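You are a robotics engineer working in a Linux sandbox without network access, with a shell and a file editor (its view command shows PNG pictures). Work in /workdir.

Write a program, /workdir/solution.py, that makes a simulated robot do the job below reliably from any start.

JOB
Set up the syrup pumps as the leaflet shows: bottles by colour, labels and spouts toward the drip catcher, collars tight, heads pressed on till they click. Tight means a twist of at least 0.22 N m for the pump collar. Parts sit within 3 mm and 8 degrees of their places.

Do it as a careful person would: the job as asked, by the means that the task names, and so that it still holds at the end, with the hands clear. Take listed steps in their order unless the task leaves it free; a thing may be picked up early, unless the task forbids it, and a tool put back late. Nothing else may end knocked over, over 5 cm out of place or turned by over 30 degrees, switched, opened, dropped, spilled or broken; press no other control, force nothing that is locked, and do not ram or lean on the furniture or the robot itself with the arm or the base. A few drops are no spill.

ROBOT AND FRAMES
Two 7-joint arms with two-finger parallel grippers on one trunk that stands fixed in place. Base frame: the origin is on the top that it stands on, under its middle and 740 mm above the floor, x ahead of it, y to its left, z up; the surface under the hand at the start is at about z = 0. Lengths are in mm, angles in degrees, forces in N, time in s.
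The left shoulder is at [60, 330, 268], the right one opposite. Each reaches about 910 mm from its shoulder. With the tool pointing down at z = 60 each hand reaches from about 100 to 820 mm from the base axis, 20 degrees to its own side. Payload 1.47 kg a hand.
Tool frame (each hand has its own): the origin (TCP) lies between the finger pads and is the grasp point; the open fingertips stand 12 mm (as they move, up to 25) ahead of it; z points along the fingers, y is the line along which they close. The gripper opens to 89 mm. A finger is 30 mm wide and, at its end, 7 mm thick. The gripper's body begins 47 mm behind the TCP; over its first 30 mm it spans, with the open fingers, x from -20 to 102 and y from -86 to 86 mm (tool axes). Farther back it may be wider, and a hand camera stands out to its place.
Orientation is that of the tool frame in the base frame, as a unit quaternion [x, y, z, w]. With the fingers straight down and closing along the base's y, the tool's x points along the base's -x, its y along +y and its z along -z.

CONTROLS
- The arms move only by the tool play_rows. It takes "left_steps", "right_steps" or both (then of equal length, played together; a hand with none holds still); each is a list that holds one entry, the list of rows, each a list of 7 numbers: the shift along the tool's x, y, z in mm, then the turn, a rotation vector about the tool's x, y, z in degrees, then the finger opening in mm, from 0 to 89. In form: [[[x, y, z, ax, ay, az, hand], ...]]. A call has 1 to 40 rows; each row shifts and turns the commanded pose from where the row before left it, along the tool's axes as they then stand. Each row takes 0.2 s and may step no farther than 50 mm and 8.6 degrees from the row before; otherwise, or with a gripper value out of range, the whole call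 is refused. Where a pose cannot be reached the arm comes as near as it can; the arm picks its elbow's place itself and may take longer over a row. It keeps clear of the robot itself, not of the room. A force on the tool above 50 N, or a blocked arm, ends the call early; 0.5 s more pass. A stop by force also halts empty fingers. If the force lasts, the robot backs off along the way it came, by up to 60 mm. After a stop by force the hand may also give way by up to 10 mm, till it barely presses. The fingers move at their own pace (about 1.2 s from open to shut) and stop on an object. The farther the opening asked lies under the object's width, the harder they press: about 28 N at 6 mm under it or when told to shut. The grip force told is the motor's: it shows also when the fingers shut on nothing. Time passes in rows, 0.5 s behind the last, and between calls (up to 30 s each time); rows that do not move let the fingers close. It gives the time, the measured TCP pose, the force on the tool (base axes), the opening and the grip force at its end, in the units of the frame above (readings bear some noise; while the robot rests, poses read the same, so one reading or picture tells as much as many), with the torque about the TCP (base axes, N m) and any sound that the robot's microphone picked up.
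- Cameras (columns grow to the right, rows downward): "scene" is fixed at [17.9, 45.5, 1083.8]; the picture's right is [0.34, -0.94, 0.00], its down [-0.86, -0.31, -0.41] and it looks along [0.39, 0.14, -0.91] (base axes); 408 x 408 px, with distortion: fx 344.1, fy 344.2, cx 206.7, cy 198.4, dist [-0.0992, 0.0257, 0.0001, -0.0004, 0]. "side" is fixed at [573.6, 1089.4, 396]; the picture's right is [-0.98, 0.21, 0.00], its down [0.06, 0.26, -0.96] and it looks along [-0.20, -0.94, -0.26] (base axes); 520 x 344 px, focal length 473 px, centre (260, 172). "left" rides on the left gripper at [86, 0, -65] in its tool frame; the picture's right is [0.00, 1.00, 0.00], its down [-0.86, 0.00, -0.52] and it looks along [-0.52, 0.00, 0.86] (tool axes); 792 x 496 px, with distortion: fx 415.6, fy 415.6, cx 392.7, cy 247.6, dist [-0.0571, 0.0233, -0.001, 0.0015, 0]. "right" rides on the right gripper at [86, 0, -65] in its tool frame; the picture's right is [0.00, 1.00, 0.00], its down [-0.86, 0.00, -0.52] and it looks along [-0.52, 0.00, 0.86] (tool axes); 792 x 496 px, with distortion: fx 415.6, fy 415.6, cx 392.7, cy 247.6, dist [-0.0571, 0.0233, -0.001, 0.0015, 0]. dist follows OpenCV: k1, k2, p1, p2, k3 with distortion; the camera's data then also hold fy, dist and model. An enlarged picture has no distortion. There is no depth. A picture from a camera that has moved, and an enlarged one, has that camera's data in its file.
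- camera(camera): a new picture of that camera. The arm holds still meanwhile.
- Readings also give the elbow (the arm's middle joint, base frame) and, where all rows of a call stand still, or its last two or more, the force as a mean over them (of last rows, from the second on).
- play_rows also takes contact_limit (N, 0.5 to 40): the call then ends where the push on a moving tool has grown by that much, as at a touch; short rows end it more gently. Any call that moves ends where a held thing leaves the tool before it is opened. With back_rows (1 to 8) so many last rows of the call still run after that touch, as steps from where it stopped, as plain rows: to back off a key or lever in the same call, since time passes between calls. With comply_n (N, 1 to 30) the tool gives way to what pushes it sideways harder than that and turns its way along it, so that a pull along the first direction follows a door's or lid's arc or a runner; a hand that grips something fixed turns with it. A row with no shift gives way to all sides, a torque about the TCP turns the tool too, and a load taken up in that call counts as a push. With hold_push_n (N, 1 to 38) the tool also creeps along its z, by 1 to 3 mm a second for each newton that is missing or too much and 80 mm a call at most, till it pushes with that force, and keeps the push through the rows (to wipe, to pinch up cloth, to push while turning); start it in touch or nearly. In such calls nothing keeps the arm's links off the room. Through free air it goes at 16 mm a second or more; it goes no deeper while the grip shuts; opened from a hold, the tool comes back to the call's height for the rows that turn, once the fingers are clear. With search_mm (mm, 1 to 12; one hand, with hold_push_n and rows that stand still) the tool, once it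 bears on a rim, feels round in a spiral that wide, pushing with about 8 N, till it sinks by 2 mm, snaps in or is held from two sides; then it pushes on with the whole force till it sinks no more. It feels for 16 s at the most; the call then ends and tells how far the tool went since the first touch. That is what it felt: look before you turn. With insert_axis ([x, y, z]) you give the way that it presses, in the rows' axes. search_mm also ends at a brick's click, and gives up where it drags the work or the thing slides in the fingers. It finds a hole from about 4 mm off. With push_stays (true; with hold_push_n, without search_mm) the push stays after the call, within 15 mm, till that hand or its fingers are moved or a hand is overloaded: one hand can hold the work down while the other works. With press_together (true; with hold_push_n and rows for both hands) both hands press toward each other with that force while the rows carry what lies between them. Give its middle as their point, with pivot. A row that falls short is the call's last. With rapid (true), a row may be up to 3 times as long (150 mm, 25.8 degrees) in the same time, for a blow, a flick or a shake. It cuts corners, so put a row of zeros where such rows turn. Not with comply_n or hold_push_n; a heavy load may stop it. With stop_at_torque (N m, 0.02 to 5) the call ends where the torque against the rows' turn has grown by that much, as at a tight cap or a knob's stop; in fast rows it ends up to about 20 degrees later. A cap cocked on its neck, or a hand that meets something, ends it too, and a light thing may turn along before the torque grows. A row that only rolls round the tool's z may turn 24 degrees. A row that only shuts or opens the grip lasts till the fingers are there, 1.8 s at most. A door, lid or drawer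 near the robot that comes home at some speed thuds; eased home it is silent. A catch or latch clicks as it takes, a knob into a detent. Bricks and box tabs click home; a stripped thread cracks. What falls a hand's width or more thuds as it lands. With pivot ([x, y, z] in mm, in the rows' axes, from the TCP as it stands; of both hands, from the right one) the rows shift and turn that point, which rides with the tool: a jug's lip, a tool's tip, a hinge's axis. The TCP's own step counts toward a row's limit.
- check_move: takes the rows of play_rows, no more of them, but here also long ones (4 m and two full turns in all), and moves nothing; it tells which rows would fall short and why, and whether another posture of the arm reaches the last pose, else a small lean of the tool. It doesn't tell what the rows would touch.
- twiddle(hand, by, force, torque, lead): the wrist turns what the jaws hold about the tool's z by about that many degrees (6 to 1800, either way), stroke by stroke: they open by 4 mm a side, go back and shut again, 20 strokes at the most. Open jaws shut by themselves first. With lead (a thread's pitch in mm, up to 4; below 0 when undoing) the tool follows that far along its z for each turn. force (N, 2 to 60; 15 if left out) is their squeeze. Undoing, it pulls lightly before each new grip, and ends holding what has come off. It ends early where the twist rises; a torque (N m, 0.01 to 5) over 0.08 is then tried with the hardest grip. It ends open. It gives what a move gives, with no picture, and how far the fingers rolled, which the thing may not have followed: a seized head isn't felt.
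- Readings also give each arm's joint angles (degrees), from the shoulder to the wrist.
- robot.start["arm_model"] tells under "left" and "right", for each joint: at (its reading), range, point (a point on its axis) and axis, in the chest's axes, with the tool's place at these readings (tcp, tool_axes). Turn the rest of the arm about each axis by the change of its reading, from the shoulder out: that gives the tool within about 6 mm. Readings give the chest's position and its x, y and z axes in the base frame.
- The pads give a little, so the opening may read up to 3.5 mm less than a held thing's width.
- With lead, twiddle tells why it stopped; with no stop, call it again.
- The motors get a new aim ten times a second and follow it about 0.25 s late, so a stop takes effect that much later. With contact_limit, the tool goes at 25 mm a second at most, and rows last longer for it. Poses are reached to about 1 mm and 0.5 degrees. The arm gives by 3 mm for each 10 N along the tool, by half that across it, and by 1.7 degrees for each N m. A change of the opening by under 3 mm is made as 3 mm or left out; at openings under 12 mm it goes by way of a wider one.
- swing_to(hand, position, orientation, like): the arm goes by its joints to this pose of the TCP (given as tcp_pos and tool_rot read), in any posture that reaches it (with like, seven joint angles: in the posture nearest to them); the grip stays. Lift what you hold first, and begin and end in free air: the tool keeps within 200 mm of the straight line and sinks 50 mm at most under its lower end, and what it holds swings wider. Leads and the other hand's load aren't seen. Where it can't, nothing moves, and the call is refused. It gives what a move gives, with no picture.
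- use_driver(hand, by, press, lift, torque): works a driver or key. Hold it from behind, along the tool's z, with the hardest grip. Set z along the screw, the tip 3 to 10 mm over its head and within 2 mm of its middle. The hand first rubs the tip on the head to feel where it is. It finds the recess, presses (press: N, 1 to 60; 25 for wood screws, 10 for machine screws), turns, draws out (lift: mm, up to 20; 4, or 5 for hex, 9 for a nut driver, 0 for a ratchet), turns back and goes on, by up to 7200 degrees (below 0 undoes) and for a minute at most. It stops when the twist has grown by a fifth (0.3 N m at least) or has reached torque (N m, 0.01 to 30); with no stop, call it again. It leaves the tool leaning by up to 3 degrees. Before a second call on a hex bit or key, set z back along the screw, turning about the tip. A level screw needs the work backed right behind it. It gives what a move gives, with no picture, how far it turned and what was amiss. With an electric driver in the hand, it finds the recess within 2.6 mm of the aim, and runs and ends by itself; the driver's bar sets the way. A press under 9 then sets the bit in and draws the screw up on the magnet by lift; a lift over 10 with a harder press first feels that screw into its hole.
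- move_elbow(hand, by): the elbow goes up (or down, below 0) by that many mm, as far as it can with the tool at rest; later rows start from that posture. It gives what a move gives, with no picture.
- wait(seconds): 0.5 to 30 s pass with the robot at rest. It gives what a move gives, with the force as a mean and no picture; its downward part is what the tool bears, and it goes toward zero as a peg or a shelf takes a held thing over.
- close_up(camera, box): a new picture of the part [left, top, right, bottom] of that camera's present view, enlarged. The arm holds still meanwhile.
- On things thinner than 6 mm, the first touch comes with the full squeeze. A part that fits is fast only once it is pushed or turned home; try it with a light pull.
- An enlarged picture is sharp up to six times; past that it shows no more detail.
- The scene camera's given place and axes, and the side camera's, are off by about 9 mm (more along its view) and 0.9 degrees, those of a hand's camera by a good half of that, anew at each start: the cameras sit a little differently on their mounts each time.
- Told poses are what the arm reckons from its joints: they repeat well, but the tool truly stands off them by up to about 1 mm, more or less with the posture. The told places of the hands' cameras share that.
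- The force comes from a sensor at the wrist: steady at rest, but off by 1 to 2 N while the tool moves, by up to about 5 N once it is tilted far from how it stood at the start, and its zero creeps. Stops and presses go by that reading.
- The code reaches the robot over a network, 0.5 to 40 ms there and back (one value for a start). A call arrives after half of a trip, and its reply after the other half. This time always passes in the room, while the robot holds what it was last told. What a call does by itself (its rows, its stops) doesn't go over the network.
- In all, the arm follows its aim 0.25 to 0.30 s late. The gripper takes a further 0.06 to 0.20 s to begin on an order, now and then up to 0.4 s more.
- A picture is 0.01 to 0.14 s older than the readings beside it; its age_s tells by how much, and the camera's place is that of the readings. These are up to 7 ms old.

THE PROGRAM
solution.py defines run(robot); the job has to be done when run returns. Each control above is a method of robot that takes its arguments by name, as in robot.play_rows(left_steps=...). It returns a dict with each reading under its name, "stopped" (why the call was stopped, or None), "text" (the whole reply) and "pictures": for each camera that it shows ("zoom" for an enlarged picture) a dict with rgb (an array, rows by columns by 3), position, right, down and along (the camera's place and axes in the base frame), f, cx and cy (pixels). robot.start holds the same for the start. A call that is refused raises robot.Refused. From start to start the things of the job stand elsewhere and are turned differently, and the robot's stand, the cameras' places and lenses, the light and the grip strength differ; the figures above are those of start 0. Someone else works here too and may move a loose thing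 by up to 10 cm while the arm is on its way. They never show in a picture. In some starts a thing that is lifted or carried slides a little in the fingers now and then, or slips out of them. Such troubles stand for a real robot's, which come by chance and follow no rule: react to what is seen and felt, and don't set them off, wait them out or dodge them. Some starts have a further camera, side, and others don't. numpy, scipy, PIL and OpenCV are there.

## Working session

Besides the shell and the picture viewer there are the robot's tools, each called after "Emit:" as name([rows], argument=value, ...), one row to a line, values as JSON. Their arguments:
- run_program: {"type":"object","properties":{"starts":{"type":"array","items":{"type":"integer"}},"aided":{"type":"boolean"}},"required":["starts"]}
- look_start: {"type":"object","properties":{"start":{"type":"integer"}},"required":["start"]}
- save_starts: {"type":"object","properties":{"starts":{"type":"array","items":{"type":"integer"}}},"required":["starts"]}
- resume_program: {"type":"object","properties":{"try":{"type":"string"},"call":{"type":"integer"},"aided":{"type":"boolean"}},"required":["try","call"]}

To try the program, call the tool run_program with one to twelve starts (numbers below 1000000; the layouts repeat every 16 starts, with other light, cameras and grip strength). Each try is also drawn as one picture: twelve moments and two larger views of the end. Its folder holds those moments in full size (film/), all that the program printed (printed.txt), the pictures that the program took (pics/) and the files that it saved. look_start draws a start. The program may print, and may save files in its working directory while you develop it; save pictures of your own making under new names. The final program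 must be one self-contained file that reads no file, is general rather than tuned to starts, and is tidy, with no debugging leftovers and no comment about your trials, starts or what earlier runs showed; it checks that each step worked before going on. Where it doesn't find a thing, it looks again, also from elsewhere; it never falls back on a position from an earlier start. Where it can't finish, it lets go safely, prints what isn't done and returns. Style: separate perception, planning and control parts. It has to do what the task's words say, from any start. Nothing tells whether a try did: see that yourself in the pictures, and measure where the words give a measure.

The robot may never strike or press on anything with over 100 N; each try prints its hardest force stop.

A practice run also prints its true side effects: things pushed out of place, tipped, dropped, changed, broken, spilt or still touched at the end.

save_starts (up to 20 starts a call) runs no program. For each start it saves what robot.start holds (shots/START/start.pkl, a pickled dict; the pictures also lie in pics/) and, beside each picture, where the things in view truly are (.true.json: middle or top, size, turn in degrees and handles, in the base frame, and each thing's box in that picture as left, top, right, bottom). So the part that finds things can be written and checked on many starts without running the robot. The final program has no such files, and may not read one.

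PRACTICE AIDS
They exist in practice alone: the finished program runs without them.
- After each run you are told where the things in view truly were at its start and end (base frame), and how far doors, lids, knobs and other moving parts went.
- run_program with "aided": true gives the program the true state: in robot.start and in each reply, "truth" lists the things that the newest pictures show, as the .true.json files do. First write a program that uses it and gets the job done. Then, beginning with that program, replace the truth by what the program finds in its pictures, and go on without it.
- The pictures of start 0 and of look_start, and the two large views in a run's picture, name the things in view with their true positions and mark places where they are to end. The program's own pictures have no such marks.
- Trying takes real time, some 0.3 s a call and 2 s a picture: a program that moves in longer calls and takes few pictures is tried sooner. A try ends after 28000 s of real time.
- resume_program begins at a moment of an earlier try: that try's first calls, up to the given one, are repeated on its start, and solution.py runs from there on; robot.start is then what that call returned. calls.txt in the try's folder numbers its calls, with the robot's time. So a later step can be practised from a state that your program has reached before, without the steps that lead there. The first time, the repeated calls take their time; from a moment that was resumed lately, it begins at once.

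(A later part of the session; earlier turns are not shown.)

```bash
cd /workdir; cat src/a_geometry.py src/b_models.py
```

```text
"""Sets up the syrup station as its leaflet shows.

The parts of this file: geometry, models of the things, perception, planning,
control, and the job itself. Lengths are in mm, angles in degrees, forces in N.
A pose is a 4 x 4 matrix.
"""
import collections
import contextlib
import itertools
from dataclasses import dataclass, field, replace
from functools import cache, cached_property

import cv2
import numpy as np
from scipy import ndimage
from scipy.optimize import least_squares
from scipy.spatial.transform import Rotation
from scipy.stats import qmc


# =============================================================================
# Geometry
# =============================================================================

UP = np.array([0.0, 0.0, 1.0])
inverse = np.linalg.inv
length = np.linalg.norm


def unit(vectors):
    vectors = np.asarray(vectors, float)
    return vectors / np.maximum(length(vectors, axis=-1, keepdims=True), 1e-9)


def twist(x=0.0, y=0.0, z=0.0, about_x=0.0, about_y=0.0, about_z=0.0):
    """The pose of a shift and a rotation vector."""
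    pose = np.eye(4)
    pose[:3, :3] = cv2.Rodrigues(np.radians([about_x, about_y, about_z], dtype=float))[0]
    pose[:3, 3] = x, y, z
    return pose


def untwist(pose):
    """The shift and the rotation vector of a pose."""
    return np.r_[pose[:3, 3], Rotation.from_matrix(pose[:3, :3]).as_rotvec(degrees=True)]


def upright(x, y, z=0.0, yaw=0.0):
    return twist(x, y, z, about_z=yaw)


def raised(pose, by):
    return twist(z=by) @ pose


def mapped(pose, points):
    return np.asarray(points, float) @ pose[:3, :3].T + pose[:3, 3]


def heading(vector):
    return np.degrees(np.arctan2(vector[1], vector[0]))


def direction(yaw):
    return np.array([np.cos(np.radians(yaw)), np.sin(np.radians(yaw)), 0.0])


def yaw_of(pose):
    return heading(pose[:3, 0])


def tilt_of(pose):
    return np.degrees(np.arccos(np.clip(pose[2, 2], -1.0, 1.0)))


def wrapped(angle, period=360.0):
    return (angle + period / 2) % period - period / 2


def apart(first, second):
    """The level distance between two poses."""
    return length(first[:2, 3] - second[:2, 3])


def lattice(*axes):
    """All combinations of the values on the axes, one to a row."""
    return np.stack(np.meshgrid(*axes, indexing="ij"), -1).reshape(-1, len(axes)).astype(float)


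def spaced(low, high, step):
    return np.linspace(low, high, int(np.ceil(abs(high - low) / step)) + 1)


# =============================================================================
# Models of the things
# =============================================================================
# An edge sample is a row of seven numbers: a point, the direction across the
# edge toward its outside, and a sign: 1 if the outside is the brighter side,
# -1 if it is the darker one, 0 if it may be either.

def samples(points, outward, sign):
    points = np.atleast_2d(points)
    return np.c_[points, np.broadcast_to(outward, points.shape), np.full(len(points), sign)]


def between(start, end, step):
    count = max(1, int(length(np.subtract(end, start)) / step))
    return np.asarray(start) + np.outer((np.arange(count) + 0.5) / count, np.subtract(end, start))


def spokes(count):
    angles = np.arange(count) * 2 * np.pi / count
    return np.c_[np.cos(angles), np.sin(angles), np.zeros(count)]


class Line:
    """A straight edge that shows on a surface."""

    def __init__(self, start, end, outward, sign=0, step=6.0):
        self.points, self.sign = between(start, end, step), sign
        self.outward = np.asarray(outward, float)
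        self.along = unit(np.subtract(end, start))

    def edges(self, eye):
        across = unit(np.cross(self.along, eye - self.points))
        return samples(self.points, across * np.sign(across @ self.outward)[:, None], self.sign)


class Ring:
    """A level circle that shows on a surface."""

    def __init__(self, radius, z, sign=0, count=36):
        self.outward, self.sign = spokes(count), sign
        self.points = self.outward * radius + UP * z

    def edges(self, eye):
        across = unit(np.cross(np.cross(UP, self.outward), eye - self.points))
        side = np.sign(np.sum(across * self.outward, axis=1))
        return samples(self.points, across * side[:, None], self.sign)


def frame(xs, ys, z, sign=0, step=6.0):
    """The four lines of a level rectangle: low y, high y, low x, high x."""
    lines = [Line((xs[0] + 2, y, z), (xs[1] - 2, y, z), (0, out, 0), sign, step)
             for y, out in zip(ys, (-1, 1))]
    return lines + [Line((x, ys[0] + 2, z), (x, ys[1] - 2, z), (out, 0, 0), sign, min(step, 5.0))
                    for x, out in zip(xs, (-1, 1))]


class Block:
    """A box with rounded edges."""

    def __init__(self, xs, ys, zs, bevel=0.0, sign=0, step=4.0):
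        low, high = np.array([xs, ys, zs], float).T
        self.middle, self.half = (low + high) / 2, (high - low) / 2 - bevel
        self.bevel, self.sign, self.step = bevel, sign, step

    def distance(self, points):
        over = np.abs(points - self.middle) - self.half
        return length(np.maximum(over, 0), axis=-1) + np.minimum(over.max(-1), 0) - self.bevel

    def surface(self, step):
        axes = [spaced(-half, half, step) for half in self.half + 0.7 * self.bevel]
        points = lattice(*axes)
        return points[(np.abs(points) >= np.abs(points).max(0) - 1e-6).any(1)] + self.middle

    def edges(self, eye):
        """The outline as seen from the eye."""
        found = [np.zeros((0, 7))]
        for axis, first, second in itertools.product(range(3), (-1, 1), (-1, 1)):
            along, one, other = np.roll(np.eye(3), -axis, axis=0) * [[1], [first], [second]]
            middle = self.middle + (one + other) * self.half
            points = between(middle - along * self.half, middle + along * self.half, self.step)
            sight = eye - middle
            if (sight @ one > 0) != (sight @ other > 0):
                across = unit(np.cross(along, sight))
                across *= np.sign(across @ (one + other))
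                found.append(samples(points + across * self.bevel, across, self.sign))
        return np.vstack(found)


class Lathe:
    """A solid of revolution about z. Its profile lists (radius, z) from the bottom up."""

    def __init__(self, profile, sign=0, step=2.0):
        self.profile = np.array([(0, profile[0][1]), *profile, (0, profile[-1][1])], float)
        self.sign, self.step = sign, step
        self.sides = np.diff(self.profile, axis=0)
        self.normals = unit(self.sides[:, ::-1] * [1, -1])

    def distance(self, points):
        radius, z = length(points[..., :2], axis=-1), points[..., 2]
        offset = np.stack([radius, z], -1)[..., None, :] - self.profile[:-1]
        share = np.clip(np.sum(offset * self.sides, -1) / np.sum(self.sides ** 2, -1), 0, 1)
        gap = length(offset - share[..., None] * self.sides, axis=-1).min(-1)
        inside = radius < np.interp(z, self.profile[:, 1], self.profile[:, 0], left=0, right=0)
        return np.where(inside, -gap, gap)

    def surface(self, step):
        corners = self.profile[1:-1]
        rings = [*corners, *(point for pair in itertools.pairwise(corners)
                             if length(pair[1] - pair[0]) > step for point in between(*pair, step))]
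        rings += [(radius, z) for end, z in corners[[0, -1]] for radius in np.arange(end - step, 0, -step)]
        return np.vstack([spokes(max(6, int(7 * radius / step))) * radius + UP * z for radius, z in rings])

    def edges(self, eye):
        """The outline as seen from the eye: parts of the rims, and lines down the sides."""
        found = [np.zeros((0, 7))]
        for (radius, z), below, above in zip(self.profile[1:-1], self.normals, self.normals[1:]):
            if below[0] * above[1] - below[1] * above[0] <= 0:
                continue
            rim = Ring(radius, z, count=max(16, int(6.3 * radius / self.step)))
            sight = eye - rim.points
            faces = [rim.outward * normal[0] + UP * normal[1] for normal in (below, above)]
            turned = (np.sum(faces[0] * sight, 1) > 0) != (np.sum(faces[1] * sight, 1) > 0)
            across = unit(np.cross(np.cross(UP, rim.outward), sight))
            across *= np.sign(np.sum(across * (faces[0] + faces[1]), 1))[:, None]
            found.append(samples(rim.points, across, self.sign)[turned])
        for start, end, normal in zip(self.profile, self.profile[1:], self.normals):
            if end[1] - start[1] < 1.5 * self.step:
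                continue
            cosine = (start[0] - normal[1] / normal[0] * (eye[2] - start[1])) / max(length(eye[:2]), 1e-6)
            if abs(cosine) < 1:
                for side in (-1, 1):
                    spoke = direction(heading(eye) + side * np.degrees(np.arccos(cosine)))
                    points = between(spoke * start[0] + UP * start[1], spoke * end[0] + UP * end[1], self.step)
                    found.append(samples(points, spoke * normal[0] + UP * normal[1], self.sign))
        return np.vstack(found)


class Posed:
    """A solid or a shape, set at a pose within another shape."""

    def __init__(self, inner, pose):
        self.inner, self.pose, self.back = inner, pose, inverse(pose)

    def distance(self, points):
        return self.inner.distance(mapped(self.back, points))

    def surface(self, step):
        return mapped(self.pose, self.inner.surface(step))

    def edges(self, eye):
        edges = self.inner.edges(mapped(self.back, eye))
        return np.c_[mapped(self.pose, edges[:, :3]), edges[:, 3:6] @ self.pose[:3, :3].T, edges[:, 6]]


class Shape:
    """Solids that take up room, and the edges by which the whole is known in a picture."""

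    def __init__(self, solids, marks=(), outlined=True):
        self.solids = list(solids)
        self.features = list(marks) + (self.solids if outlined else [])
        self.hulls = [solid.surface(12.0) for solid in self.solids]
        self.points = np.vstack(self.hulls)
        self.middle = (self.points.min(0) + self.points.max(0)) / 2
        self.radius = length(self.points - self.middle, axis=1).max()
        self.height = self.points[:, 2].max()

    @cached_property
    def skin(self):
        return self.surface(2.0)

    def distance(self, points):
        return np.min([solid.distance(points) for solid in self.solids], axis=0)

    def surface(self, step):
        return np.vstack([solid.surface(step) for solid in self.solids])

    def edges(self, eye):
        return np.vstack([feature.edges(eye) for feature in self.features])


@dataclass(eq=False)
class Thing:
    """A shape at a pose. The parts stand on z = 0 of their own frame and face toward its -y."""
    name: str
    shape: Shape
    pose: np.ndarray
    colour: str = ""
    label_turns: tuple = (0,)       # a bottle's label may face -y after any of these turns of its frame

    def at(self, pose):
        return replace(self, pose=pose)

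    def distance(self, points):
        return self.shape.distance(mapped(inverse(self.pose), points))

    @property
    def middle(self):
        return mapped(self.pose, self.shape.middle)

    @property
    def points(self):
        return mapped(self.pose, self.shape.points)

    @property
    def standing(self):
        return tilt_of(self.pose) < 15


def joined(name, things):
    """The things as one, at the pose of the first."""
    back = inverse(things[0].pose)
    return Thing(name, Shape([Posed(thing.shape, back @ thing.pose) for thing in things]), things[0].pose)


POCKETS_X, POCKET_Y, POCKET_HALF, POCKET_FLOOR, CADDY_TOP = (-85.0, 0.0, 85.0), 32.5, 25.5, 10.0, 34.0
TRAY_Y, TRAY_FLOOR, TRAY_RIM = -37.5, 8.0, 14.0
LEAFLET_COLOURS = ("red", "green", "orange")

CADDY = Shape(
    [Block((-130, 130), (-72.5, -2.5), (0, TRAY_RIM)), Block((-130, 130), (-2.5, 72.5), (0, CADDY_TOP))],
    [line for x in POCKETS_X for line in frame((x - POCKET_HALF, x + POCKET_HALF),
                                               (POCKET_Y - POCKET_HALF, POCKET_Y + POCKET_HALF), CADDY_TOP, 1, 5.0)]
    + frame((-110.5, 110.5), (TRAY_Y - 25.5, TRAY_Y + 25.5), TRAY_RIM, 1, 9.0)
    + frame((-130, 130), (-2.5, 72.5), CADDY_TOP, 0, 10.0)
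    + frame((-130, 130), (-72.5, -2.5), TRAY_RIM, 0, 10.0)[::2]
    + frame((-130, 130), (-72.5, -2.5), TRAY_RIM, 0, 10.0)[3:],
    outlined=False)

SLOT_PITCH, CATCHER_TOP = 210 / 26, 16.6
SLOTS_X = (np.arange(26) - 12.5) * SLOT_PITCH
CATCHER_PAN = Block((-110, 110), (-25, 25), (0, CATCHER_TOP), 1.0, step=8.0)
CATCHER_GRID = frame((-105, 105), (-20, 20), CATCHER_TOP, 0, 8.0)
CATCHER = Shape(
    [CATCHER_PAN],
    CATCHER_GRID
    + [Line((x + side * 1.6, -13, CATCHER_TOP), (x + side * 1.6, 13, CATCHER_TOP), (side, 0, 0), 1, 12.0)
       for x in SLOTS_X for side in (-1, 1)]
    + [Line((x - 1, side * 15.2, CATCHER_TOP), (x + 1, side * 15.2, CATCHER_TOP), (0, side, 0), 1)
       for x in SLOTS_X for side in (-1, 1)],
    outlined=False)

SHOULDER_Z, NECK_Z = 105.0, 128.0
BOTTLE = Shape([Block((-24.6, 24.6), (-24.6, 24.6), (0, SHOULDER_Z), 3.1),
                Lathe([(14, SHOULDER_Z), (14, NECK_Z - 0.6)])], [Ring(10.35, NECK_Z - 0.6, 1)])

FLANGE_Z, RACK_TOP = 111.0, 128.0
BODY = Shape([Lathe([(3.05, 0), (3.05, 75.5), (9.65, 76.5), (9.65, FLANGE_Z), (13.5, FLANGE_Z), (13.5, 114.4),
                     (7.6, 114.4), (7.6, 127.6), (5.6, 128), (5.6, 161.5), (3.8, 163)])], [Ring(3.8, 163, count=16)])

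COLLAR = Shape([Lathe([(18.5, 0), (18.5, 19.3), (18.2, 19.6)], sign=1)],
               [Ring(8.35, 19.6, 1), Ring(18.2, 19.6), Ring(15.0, 0, 1, 60)])

SPRING = Shape([Lathe([(10.3, 2), (10.3, 22.9)], step=1.5)])

HEAD = Shape([Lathe([(12.05, 0), (12.05, 20), (16, 20), (16, 25.3), (14, 27.5)], sign=1),
              Block((-4.4, 4.4), (-56.7, -12), (18.1, 24.5), 1.0, sign=1, step=2.5),
              Posed(Lathe([(3, 11.5), (3, 18.1)], sign=1), twist(y=-52))],
             [Ring(14, 27.5), Ring(5.7, 0, 1, 18)])

RACK_X = (-65.0, 0.0, 65.0)
RACK = Shape([Block((-112, 112), (-42, 42), (0, 10)), Block((-112, 112), (-22, 22), (0, RACK_TOP))],
             frame((-112, 112), (-22, 22), RACK_TOP), outlined=False)

LEAFLET_SLANT = twist(z=5, about_x=60)
LEAFLET = Shape([Posed(Block((-210, 210), (0, 300), (-4, 0)), LEAFLET_SLANT), Block((-210, 210), (0, 150), (0, 4)),
                 Block((-210, 210), (146, 156), (0, 260))],
                [Posed(line, LEAFLET_SLANT) for line in np.delete(frame((-210, 210), (0, 300), 0, -1), 1)],
                outlined=False)

WALL = Shape([Block((-900, 900), (190, 214), (0, 900))])

JAR = Shape([Lathe([(50, 0), (50, 200)], step=6.0)])

PARTS = {"catcher": CATCHER, "bottle": BOTTLE, "body": BODY, "collar": COLLAR, "spring": SPRING, "head": HEAD}


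def resting(shape, tipped, rolled=0.0):
    """The shape's pose on a level after it has turned about its own axis and then tipped over toward x."""
    turn = twist(about_y=tipped) @ twist(about_z=rolled)
    sunk = shape.distance(-1e6 * turn[2:3, :3])[0] - 1e6 if tipped else 0.0
    return twist(*-mapped(turn, shape.middle)[:2], -sunk) @ turn


def fingertips_ahead(opening):
    """How far the fingertips stand ahead of the TCP."""
    return float(np.interp(opening, [0, 21, 37, 56, 72, 89], [24, 24, 23.2, 20.8, 17, 11.5]))


def finger_solids(opening):
    """The fingers with their links, in the tool's frame."""
    tip, inner = fingertips_ahead(opening), opening / 2
    link_y, link_z = np.interp(opening, [10, 56, 89], [57, 77, 87]), np.interp(opening, [10, 56, 89], [-42, -55, -67])
    pieces = [((-15, 15), (inner, inner + 7), (tip - 40, tip)),
              ((-11, 11), (inner + 7, inner + 13), (tip - 40, tip - 9)),
              ((-18, 18), (inner + 3, inner + 19), (tip - 52, tip - 36)),
              ((-15, 15), (inner + 10, link_y - 14), (link_z - 10, (link_z + tip - 38) / 2 + 6)),
              ((-15, 15), (link_y - 20, link_y), (link_z - 22, link_z + 10))]
    return [Block(xs, sorted(side * np.array(ys)), zs) for xs, ys, zs in pieces for side in (-1, 1)]


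OPEN_FINGERS = Shape(
    finger_solids(88.8)[:2],
    [Line(np.multiply(start, (1, side, 1)), np.multiply(end, (1, side, 1)), np.multiply(outward, (1, side, 1)), 1, step)
     for start, end, outward, step in (((14.5, 47.4, 11.15), (14.5, 50.6, 11.15), (0, 0, 1), 0.3),
                                       ((11, 44.6, 10.8), (-11, 44.6, 10.8), (0, -1, 0), 2.0),
                                       ((-15, 44.8, 7.5), (-15, 44.8, 0.5), (0, -1, 0), 1.0),
                                       ((15, 52.05, 9.5), (15, 52.05, 2.5), (0, 1, 0), 1.0)) for side in (-1, 1)],
    outlined=False)

PALM = [Block((-21, 21), (-52, 52), (-80, -47)), Block((-38, 38), (-52, 52), (-150, -80), 8.0),
        Block((-56, -30), (-18, 18), (-121, -80)), Lathe([(48, -300), (48, -150)])]
CAMERA_MOUNT = [Block((66, 104), (-17, 17), (-86, -47)), Block((38, 80), (-7, 7), (-135, -86))]
WRIST_ROOM = Lathe([(48, -305), (118, -275), (118, -222), (48, -190)])

POST = Shape([Lathe([(50, 0), (50, 45)]), Lathe([(38, 45), (38, 90)]), Block((-108, 75), (-27, 27), (88, 112), 3.0)])
MAST = Shape([Block((-17, 17), (-17, 17), (0, 700), 8.0)])
ARM_FOOT = Shape([Lathe([(65, 0), (65, 12)]), Lathe([(50, 12), (50, 330)])])
KEPT_FROM_OWN_FOOT = Shape([Lathe([(62, 0), (62, 330)])])
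KEPT_FROM_OTHER_ARM = Shape([Lathe([(62, 0), (62, 90), (105, 105), (105, 200), (120, 210), (120, 420), (90, 600)])])
```

```bash
cd /workdir; cat src/e_plan.py
```

```text
# =============================================================================
# Planning: grasps, places to look from, and routes between them
# =============================================================================

SENSES = {"left": 1, "right": -1}
FINGERS_DOWN = twist(about_y=180)
WRIST_BEHIND, WRIST_ASIDE, ARM_LONGEST, ARM_SHORTEST = 247.0, 76.0, 638.0, 135.0
ROW_SHIFT, CARRYING_SHIFT, SWEEP_STEP, ROW_TURN = 44.0, 32.0, 30.0, 8.2


def tool_pose(point, azimuth, lean=0.0):
    """The tool with its camera looking toward the azimuth and its fingers leaning that way."""
    return upright(*point, azimuth) @ twist(about_y=-lean) @ FINGERS_DOWN


def looking_at(camera, target, azimuth, distance, lean=0.0):
    """The tool's pose that puts the target in the middle of the picture; camera is its pose in the tool's frame."""
    tool = tool_pose((0, 0, 0), azimuth, lean)
    return twist(*(target - mapped(tool @ camera, (0, 0, distance)))) @ tool


def azimuth_and_lean(tool):
    """The tool's turn about the upright, and the rotation vector that then tips it."""
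    axis = np.cross(-UP, tool[:3, 2])
    lean = unit(axis) * np.degrees(np.arctan2(length(axis), -tool[2, 2]))
    return yaw_of(twist(0, 0, 0, *-lean) @ tool @ FINGERS_DOWN), lean


def wrist_of(side, tool):
    return tool[:3, 3] - WRIST_BEHIND * tool[:3, 2] - SHOULDERS[side]


def stretch(side, tool):
    """The distance from the shoulder to the wrist joint."""
    wrist = wrist_of(side, tool)
    return length(wrist - WRIST_ASIDE * unit(wrist - tool[:3, 2] * (wrist @ tool[:3, 2])))


def slant_of(tool):
    """The angle between the fingers and straight down."""
    return 180 - tilt_of(tool)


def slanted(tool):
    return slant_of(tool) > 42


def roll_of(side, tool):
    """About the last joint's angle, counted so that the ends of its range lie near 0 and 360."""
    return (azimuth_and_lean(tool)[0] - heading(wrist_of(side, tool))) % 360


def in_reach(side, tool, spare_roll=11.0):
    return (ARM_SHORTEST < stretch(side, tool) < ARM_LONGEST
            and spare_roll < roll_of(side, tool) < 360 - spare_roll)


def robot_in_the_way(side):
    """The parts of the robot from which a hand has to keep away."""
    return [*TRUNK, *(Thing("arm", KEPT_FROM_OWN_FOOT if other == side else KEPT_FROM_OTHER_ARM, upright(*shoulder[:2]))
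                      for other, shoulder in SHOULDERS.items())]


def highest(side, tool, wanted):
    """The wanted height for this pose, or the nearest lower one that the arm reaches."""
    return next((z for z in np.arange(wanted, 30.0, -5.0)
                 if stretch(side, raised(tool, z - tool[2, 3])) < ARM_LONGEST), min(wanted, 30.0))


def fan(radius, turn, lean, bearings):
    """Poses round the left shoulder, above all things, from which the camera takes in the table."""
    return [tool_pose((*(SHOULDERS["left"] + radius * direction(bearing))[:2], 350.0), bearing + turn, lean)
            for bearing in bearings]


SURVEYS = (fan(470, -45, 5, (-5, 25, 55)) + fan(470, -90, -18, range(48, -81, -16))
           + fan(300, 90, -18, range(-80, 49, 32)),
           fan(500, 60, -8, range(56, -73, -21)) + fan(340, -90, -10, range(-100, 81, 30)))


@cache
def gripper_shape(opening, with_wrist):
    return Shape(finger_solids(opening) + PALM + CAMERA_MOUNT + [WRIST_ROOM] * with_wrist)


def gripper_at(tool, opening):
    """The gripper as a thing. The wrist counts where it comes down among the things."""
    return Thing("gripper", gripper_shape(round(opening), bool(slanted(tool))), tool)


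def lowest(thing):
    return (thing.shape.points @ thing.pose[2, :3]).min() + thing.pose[2, 3]


def gap(mover, others, enough):
    """The least distance from a thing to the others, counted up to enough."""
    least, middle = enough, mover.middle
    for other in others:
        if other.distance(middle[None])[0] - mover.shape.radius > least:
            continue
        pair = (mover, other) if other.shape.radius > 110 else (other, mover)
        points = mapped(pair[0].pose, pair[0].shape.points)
        points = points[length(points - pair[1].middle, axis=1) < pair[1].shape.radius + least]
        if len(points):
            least = min(least, pair[1].distance(points).min())
    return least


def clearance(tools, opening, others, load=None, enough=30.0):
    """The least gap of the gripper, and of a load posed in the tool's frame, over these poses."""
    least = enough
    for tool in tools:
        least = gap(gripper_at(tool, opening), others, least)
        if load is not None:
            least = gap(load.at(tool @ load.pose), others, least)
        if least < -5:
            break
    return least


def vantages(side, camera, points, azimuth, distance, lean, others):
    """Free poses near the one described from which the camera sees the points, the nearest first."""
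    for turn, farther, more in sorted(itertools.product((0, -20, 20, -40, 40), (0, 50, -40, 100), (0, -15, 15, -30)),
                                      key=lambda change: length(np.divide(change, (20, 50, 15)))):
        tool = looking_at(camera, points.mean(0), azimuth + turn, distance + farther, lean + more)
        if in_reach(side, tool) and clearance([tool], 89, others) >= 25:
            hidden = np.any([hidden_by(thing, points, (tool @ camera)[:3, 3]) for thing in others], axis=0)
            if hidden.mean() < 0.1:
                yield tool


def line(start, goal, shift=ROW_SHIFT, turn=ROW_TURN):
    """Poses, a row apart, straight from the start to the goal."""
    step = untwist(inverse(start) @ goal)
    count = max(1, int(np.ceil(max(length(step[:3]) / shift, length(step[3:]) / turn))))
    return [start @ twist(*step * (index + 1) / count) for index in range(count)]


def sweep(side, start, goal, bulge, timing):
    """Poses at z = 0 that go round the shoulder from under the start to under the goal.

    The hand turns during the part of the way that timing gives, in the sense that keeps its last joint in range.
    """
    shoulder = SHOULDERS[side][:2]
    ends = [pose[:2, 3] - shoulder for pose in (start, goal)]
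    radii, bearing = [length(end) for end in ends], heading(ends[0])
    swing = heading(ends[1]) - bearing
    (azimuth, lean), (last_azimuth, last_lean) = azimuth_and_lean(start), azimuth_and_lean(goal)
    turn = roll_of(side, goal) - roll_of(side, start) + swing
    turn += wrapped(last_azimuth - azimuth - turn)
    way = abs(np.radians(swing)) * max(radii) + abs(radii[1] - radii[0]) + 2 * abs(bulge)
    turning = np.hypot(turn, length(last_lean - lean)) / (timing[1] - timing[0])
    poses = []
    for share in np.linspace(0, 1, int(max(way / SWEEP_STEP, turning / (ROW_TURN - 0.4))) + 2):
        turned = np.clip((share - timing[0]) / (timing[1] - timing[0]), 0, 1)
        radius = radii[0] + share * (radii[1] - radii[0]) + bulge * np.sin(np.pi * share)
        pose = twist(0, 0, 0, *(lean + turned * (last_lean - lean))) @ tool_pose((0, 0, 0), azimuth + turned * turn)
        pose[:2, 3] = shoulder + radius * direction(bearing + share * swing)[:2]
        poses.append(pose)
    return poses


def over_things(side, level, first_z, last_z, cruising_z, is_clear):
    """The level poses, raised to the cruising height and over what is in the way; None if the arm is too short."""
    gone = np.cumsum([0, *itertools.starmap(apart, itertools.pairwise(level))])
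    left, heights = gone[-1] - gone, []
    wanted = np.max([np.minimum(cruising_z, np.minimum(first_z + gone, last_z + left)),
                     first_z - gone, last_z - 2 * left], axis=0)
    for pose, z in zip(level, wanted):
        top = highest(side, pose, 560.0)
        heights.append(next((z for z in np.arange(min(z, top), top + 1, 15) if is_clear(raised(pose, z))), None))
        if heights[-1] is None:
            return None
    ramps = np.max(heights - 2 * np.maximum(abs(gone - gone[:, None]) - SWEEP_STEP / 2, 0), axis=1)
    return [raised(pose, highest(side, pose, z)) for pose, z in zip(level, ramps)]


def routes(side, start, goal, opening, others, load=None):
    """Ways from pose to pose that keep clear of the others, the roomy and plain ones first.

    An empty hand goes high; a load goes low, so that it has not far to fall.
    """
    spare_roll = min(11.0, *(abs(wrapped(roll_of(side, end))) for end in (start, goal))) - 3
    hanging = max(24.0, -(load.points @ start[2, :3]).min()) if load else 24.0
    pace = CARRYING_SHIFT if load else ROW_SHIFT

    def room(pose, enough):
        movers = [gripper_at(pose, opening), *([load.at(pose @ load.pose)] if load else [])]
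        return clearance([pose], opening, others, load, min(enough, *map(lowest, movers)))

    def keeps(pose, margin):
        margin = min(margin, *(end_gap - 1 + 0.1 * apart(pose, end) for end, end_gap in ends))
        return room(pose, margin) >= margin

    ends = [(end, room(end, 30.0)) for end in (start, goal)]
    for margin, timing, bulge, over in itertools.product(
            (22.0, 8.0) if ends[1][1] > 0 else (), ((0, 1), (0.5, 1), (0, 0.5)), (0, -70, 70, 140, -140, -220),
            (40,) if load else (165, 60)):
        corners = over_things(side, sweep(side, start, goal, bulge, timing), start[2, 3], goal[2, 3], hanging + over,
                              lambda pose: keeps(pose, margin))
        if corners:
            poses = [pose for first, second in itertools.pairwise([start, *corners, goal])
                     if not np.allclose(first, second, atol=1e-3) for pose in line(first, second, pace)] or [goal]
            if (all(in_reach(side, pose, spare_roll) for pose in poses[:-1] if apart(pose, start) > 1)
                    and all(keeps(pose, 0.6 * margin if margin > 10 else margin - 3) for pose in poses)):
                yield poses


def round_shoulder(side, bearing, radius, z, roll):
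    return tool_pose((*(SHOULDERS[side] + radius * direction(bearing))[:2], z), bearing + roll)


def home(side, roll=180.0):
    """A pose in free air, far from the wall."""
    return round_shoulder(side, {"left": 40, "right": 60}[side], 400, 400, roll)


# From home to where an arm is out of the other's way; the right one folds to pass the wall.
PARKING = {"left": [round_shoulder("left", 135, 490, 420, 180)],
           "right": [round_shoulder("right", bearing, radius, z, 270)
                     for bearing, radius, z in ((50, 165, 380), (-125, 165, 380), (-125, 490, 420))]}


ANY_TURN = tuple(range(0, 360, 15))
ANY_LEAN = (0, -12, 12, -24, 24, -34, 34)
ANY_SIDE = (-60, -75, -90, 30, -120, 120, -150, 150)
APPROACH, RETREAT, OVER_TABLE = 75.0, 60.0, 2.5


@dataclass(frozen=True)
class Hold:
    """How a standing part of some kind is taken."""
    width: float            # between the pads
    height: float           # on the part, down to which the fingertips reach
    spare: float            # the opening exceeds the width by this on the way in
    squeeze: float          # and lies under it by this to hold
    lift: float             # how far the part is drawn out
    hover: float            # how far above its place it is brought
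    alike: tuple            # turns of the part that come to the same
    turns: tuple = ANY_TURN             # of the tool against the part
    leans: tuple = ANY_LEAN
    shifts: tuple = ((0, 0),)           # along the part's x and z

    def pinch(self, point, turn, lean):
        """The tool's pose that has the point between the pads, just behind their ends."""
        return tool_pose(point, turn, lean) @ twist(z=6 - fingertips_ahead(self.width))

    def grasps(self, part):
        """The tool's poses in the part's frame, each with a cost for being less sure than the plain one."""
        for (along, higher), lean, turn in itertools.product(self.shifts, self.leans, self.turns):
            lower_corner = 6 * np.cos(np.radians(lean)) + 15 * np.sin(np.radians(abs(lean)))
            yield (self.pinch((along, 0, self.height + higher + max(6.0, lower_corner - 3)), turn, lean),
                   0.3 * abs(lean) + 0.025 * lean ** 2 + 0.15 * abs(along) + higher)


@dataclass(frozen=True)
class FallenHold(Hold):
    """How a fallen part is taken: so slantwise that the wrist can turn it over."""
    span: tuple = (0, 0)    # of the heights on the part at which the pads may bear; they aim at the height

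    def grasps(self, part):
        down, axis = -part.pose[2, :3], np.outer(spaced(*self.span, 1.0), UP)
        lying, tip = abs(down[2]) < 0.9, fingertips_ahead(self.width)
        turns = (heading(down), heading(down) + 180) if lying else ANY_TURN
        for lean, turn, aside, higher in itertools.product(self.leans, turns, (0, -4, 4), spaced(-7, 7, 3.5)):
            tool = part.pose @ self.pinch(aside * direction(turn) + UP * (self.height + higher), turn, lean)
            corners = mapped(tool, lattice((-15, 15), (-self.width / 2 - 7, self.width / 2 + 7), [tip]))
            held = inverse(part.pose) @ raised(tool, max(OVER_TABLE - corners[:, 2].min(), 0))
            on_pads = mapped(inverse(held), axis)
            borne = np.count_nonzero((abs(on_pads[:, 0]) < 13) & (abs(on_pads[:, 2] - tip + 15) < 13))
            if slant_of(tool) < 66 and borne >= 6:
                yield held, 0.5 * max(14 - borne, 0) + 0.3 * (abs(aside) + abs(higher))


HOLDS = {
    "catcher": Hold(50, CATCHER_TOP - 6, 16, 9, 40, 32, (0, 180), (0, 180), shifts=((0, 0), (-70, 0), (70, 0))),
    "bottle": Hold(50, 68, 20, 9, 40, 36, (0,), FACES, shifts=((0, 0), (0, 6), (0, 20))),
    "body": Hold(10, 131, 22, 10, 128, 125, ANY_TURN, leans=ANY_LEAN[:5]),
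    "collar": Hold(36.5, 4, 16, 9, 40, 72, ANY_TURN),
    "spring": Hold(20.5, 5, 16, 4, 40, 52, ANY_TURN),
    "head": Hold(32, 6, 16, 9, 40, 32, (0,), (90, 270, 60, 120, 240, 300)),
}
FALLEN_HOLDS = {
    "bottle": FallenHold(50, 80, 20, 9, 40, 36, ANY_TURN, leans=ANY_SIDE[:4], span=(50, 100)),
    "body": FallenHold(10, 147, 22, 10, 40, 125, ANY_TURN, leans=ANY_SIDE[:4], span=(129, 161)),
    "collar": FallenHold(36.5, 11.5, 16, 9, 40, 72, ANY_TURN, leans=ANY_SIDE, span=(0, 19)),
    "spring": FallenHold(20.5, 17.5, 16, 4, 40, 52, ANY_TURN, leans=ANY_SIDE[:4], span=(2, 23)),
    "head": FallenHold(24, 1, 14, 9, 40, 32, ANY_TURN, leans=ANY_SIDE[1:], span=(0, 18)),
}
# Where a fallen part can also be taken just to lay it down elsewhere.
SHIFTING_HOLDS = {
    "bottle": [FallenHold(50, 50, 20, 9, 40, 36, ANY_TURN, leans=ANY_SIDE[1:3] + (-105,), span=(10, 100))],
    "body": [FallenHold(19.3, 94, 16, 8, 60, 40, ANY_TURN, leans=ANY_SIDE[:3] + (-105, -120), span=(77, 111)),
             FallenHold(6.1, 58, 20, 6, 60, 40, ANY_TURN, leans=ANY_SIDE[:3] + (-105, -120), span=(30, 75))],
}


def hold_for(part):
    return (HOLDS if part.standing else FALLEN_HOLDS)[part.name]


def goes_straight_in(part):
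    """A fallen part is first stood on the table, if it can stand and the fingers let it reach the table."""
    return part.standing or part.name in ("body", "head")


def backed_off(part, tool, by):
    """The open hand moved back from a part: upward from a high one, else along its own axis."""
    return raised(tool, by) if part.middle[2] > 45 and not slanted(tool) else tool @ twist(z=-by)


def drawn_out(part, hold, tool):
    """The tool once it has lifted the part clear of where it rests."""
    if not part.standing or slanted(tool):
        return raised(tool, hold.lift)
    return backed_off(part, tool, hold.hover if part.pose[2, 3] > 100 else hold.lift)


@dataclass
class Plan:
    """A way to move a part: the arm, the grasp in the part's frame, and the part's pose at the end."""
    part: Thing
    hold: Hold
    side: str
    held: np.ndarray
    cost: float
    place: np.ndarray = None
    pocket: int = None      # None if the place is on the table

    @property
    def grasp(self):
        return self.part.pose @ self.held

    @property
    def release(self):
        return self.place @ self.held


def tightness(gap_left):
    return 60 * np.exp(-gap_left / 5)


def slant_cost(tool):
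    return 0.15 * max(slant_of(tool) - 36, 0)


def pick_cost(side, part, hold, tool, others):
    """What it costs to take the part with the tool at this pose; None if that can't be done."""
    way = [*(backed_off(part, tool, by) for by in (0, 25, 50, APPROACH)), drawn_out(part, hold, tool)]
    closed = gripper_at(tool, hold.width + 3)
    if (not all(in_reach(side, pose) for pose in (way[0], *way[-2:])) or lowest(closed) < 0.5
            or gap(closed, [part], 5.0) < 0):
        return None
    if (kept := clearance(way, hold.width + hold.spare, others, enough=25.0)) < 1:
        return None
    return (tightness(kept) + slant_cost(tool) + 0.01 * abs(roll_of(side, tool) - 180)
            + 0.15 * max(max(stretch(side, pose) for pose in way[-2:]) - 590, 0))


def place_cost(side, hold, placed, tool, others):
    """What it costs to let a part go with the tool at this pose; None if that can't be done."""
    way = [tool, raised(tool, 30), backed_off(placed, tool, RETREAT), raised(tool, max(hold.hover, RETREAT))]
    if (slant_of(tool) > 95 or not all(in_reach(side, pose, 14.0) for pose in (way[0], *way[-2:]))
            or lowest(gripper_at(tool, hold.width)) < 0.5):
        return None
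    if (kept := clearance(way, hold.width + 10, others, enough=20.0)) < 1:
        return None
    return (tightness(kept) + slant_cost(tool) + 0.15 * max(stretch(side, way[-1]) - 570, 0)
            + 0.1 * max(260 - stretch(side, tool), 0))


def picks(side, part, others, more_holds=()):
    """The ways in which this arm can take the part, as plans that have no place yet."""
    others = [other for other in others if other is not part]
    return [Plan(part, hold, side, held, doubt + cost) for hold in (hold_for(part), *more_holds)
            for held, doubt in hold.grasps(part)
            if (cost := pick_cost(side, part, hold, part.pose @ held, others)) is not None]


def same_places(pick, place):
    """The poses that come to the same as the place. A part is laid on its side only with the jaws level."""
    if pick.part.at(place).standing:
        return [place @ spin for spin in turns(*pick.hold.alike)]
    spins = turns(*ANY_TURN) if HOLDS[pick.part.name].alike == ANY_TURN else turns(0)
    return [place @ spin for spin in spins if abs((place @ spin @ pick.held)[2, 1]) < 0.15]


def plans(taken, place, pocket, others):
    """The ways to go on from these picks to the place, best first."""
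    found, ends = [], {}
    for pick in taken:
        around, ways = [other for other in others if other is not pick.part], []
        for pose in same_places(pick, place):
            end = pose @ pick.held
            if (key := (pick.hold, *np.round(end, 2).ravel())) not in ends:
                ends[key] = place_cost(pick.side, pick.hold, pick.part.at(pose), end, around)
            if ends[key] is not None:
                cost = pick.cost + ends[key] + 0.02 * abs(roll_of(pick.side, end) - roll_of(pick.side, pick.grasp))
                ways.append(replace(pick, cost=cost, place=pose, pocket=pocket))
        found += sorted(ways, key=lambda plan: plan.cost)[:1 if pick.part.standing else None]
    return unlike(found)


def unlike(found):
    """The plans in the order of their costs, without those that differ little from a cheaper one."""
    kept = {}
    for plan in sorted(found, key=lambda plan: plan.cost):
        kept.setdefault(tuple(np.round(np.r_[plan.grasp[:3, :3].ravel(), plan.release[:3, :3].ravel(),
                                             plan.held[:2, 3] / 300], 1)), plan)
    return list(kept.values())


def way_of(plan, start, others):
    """The legs of the tool's whole way for a plan, or None if one of them has no clear route."""
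    part, hold, tool, end = plan.part, plan.hold, plan.grasp, plan.release
    lifted, load = drawn_out(part, hold, tool), part.at(inverse(plan.held))
    there = next(routes(plan.side, start, backed_off(part, tool, APPROACH), hold.width + hold.spare, others), None)
    carry = there and next(routes(plan.side, lifted, raised(end, hold.hover), hold.width,
                                  [other for other in others if other is not part], load), None)
    return carry and [there, [tool], [lifted], carry, [end], [backed_off(part.at(plan.place), end, RETREAT)]]


def lying_rests(part):
    """The ways in which a fallen part can be laid down: on its side, or as it lies now if it can't drop far."""
    rests = [resting(part.shape, *attitude) for attitude in RESTING[part.name] if 45 < attitude[0] < 135]
    present = twist(*-part.middle[:2], -lowest(part)) @ part.pose
    if part.middle[2] - lowest(part) < 20 and all(length(rest[2, :3] - present[2, :3]) > 0.1 for rest in rests):
        rests.append(present)
    return rests


def spare_places(part, others, most=6):
    """Open places on the table where a part can wait: amid the other things, and handy for both arms."""
    middles = np.array([thing.middle[:2] for thing in others if thing.name != "wall"], np.float32)
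    hull, spots = cv2.convexHull(middles), lattice(range(100, 600, 25), range(-200, 700, 25), [20])
    spots = spots[[cv2.pointPolygonTest(hull, tuple(spot[:2]), True) > 0 for spot in spots]]
    room = np.min([other.distance(spots) for other in others if other is not part], axis=0)
    room -= length(part.shape.points[:, :2], axis=1).max()
    reaches = np.array([length(spots[:, :2] - shoulder[:2], axis=1) for shoulder in SHOULDERS.values()])
    worth = (np.minimum(room, 90 if part.standing else 150) - 0.3 * np.maximum(abs(reaches[0] - 400) - 120, 0)
             - 0.05 * reaches[1])
    found = []
    for index in np.argsort(-worth):
        place = upright(*spots[index, :2])
        if room[index] > 15 and len(found) < most and all(apart(place, other) > 70 for other in found):
            found.append(place)
    return found


def stances(point, azimuths, stroke, opening, others):
    """The left hand's upright poses at the point with room to turn on by the stroke, the best first."""
    costs = {}
    for azimuth in azimuths:
        tools = [tool_pose(point, azimuth + turned) for turned in spaced(0, stroke, 20)]
        if all(in_reach("left", tool, 35.0) for tool in tools) and (kept := clearance(tools, opening, others)) > 1:
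            costs[azimuth] = tightness(kept) + 0.01 * abs(roll_of("left", tools[0]) + stroke / 2 - 180)
    return [tool_pose(point, azimuth) for azimuth in sorted(costs, key=costs.get)]
```

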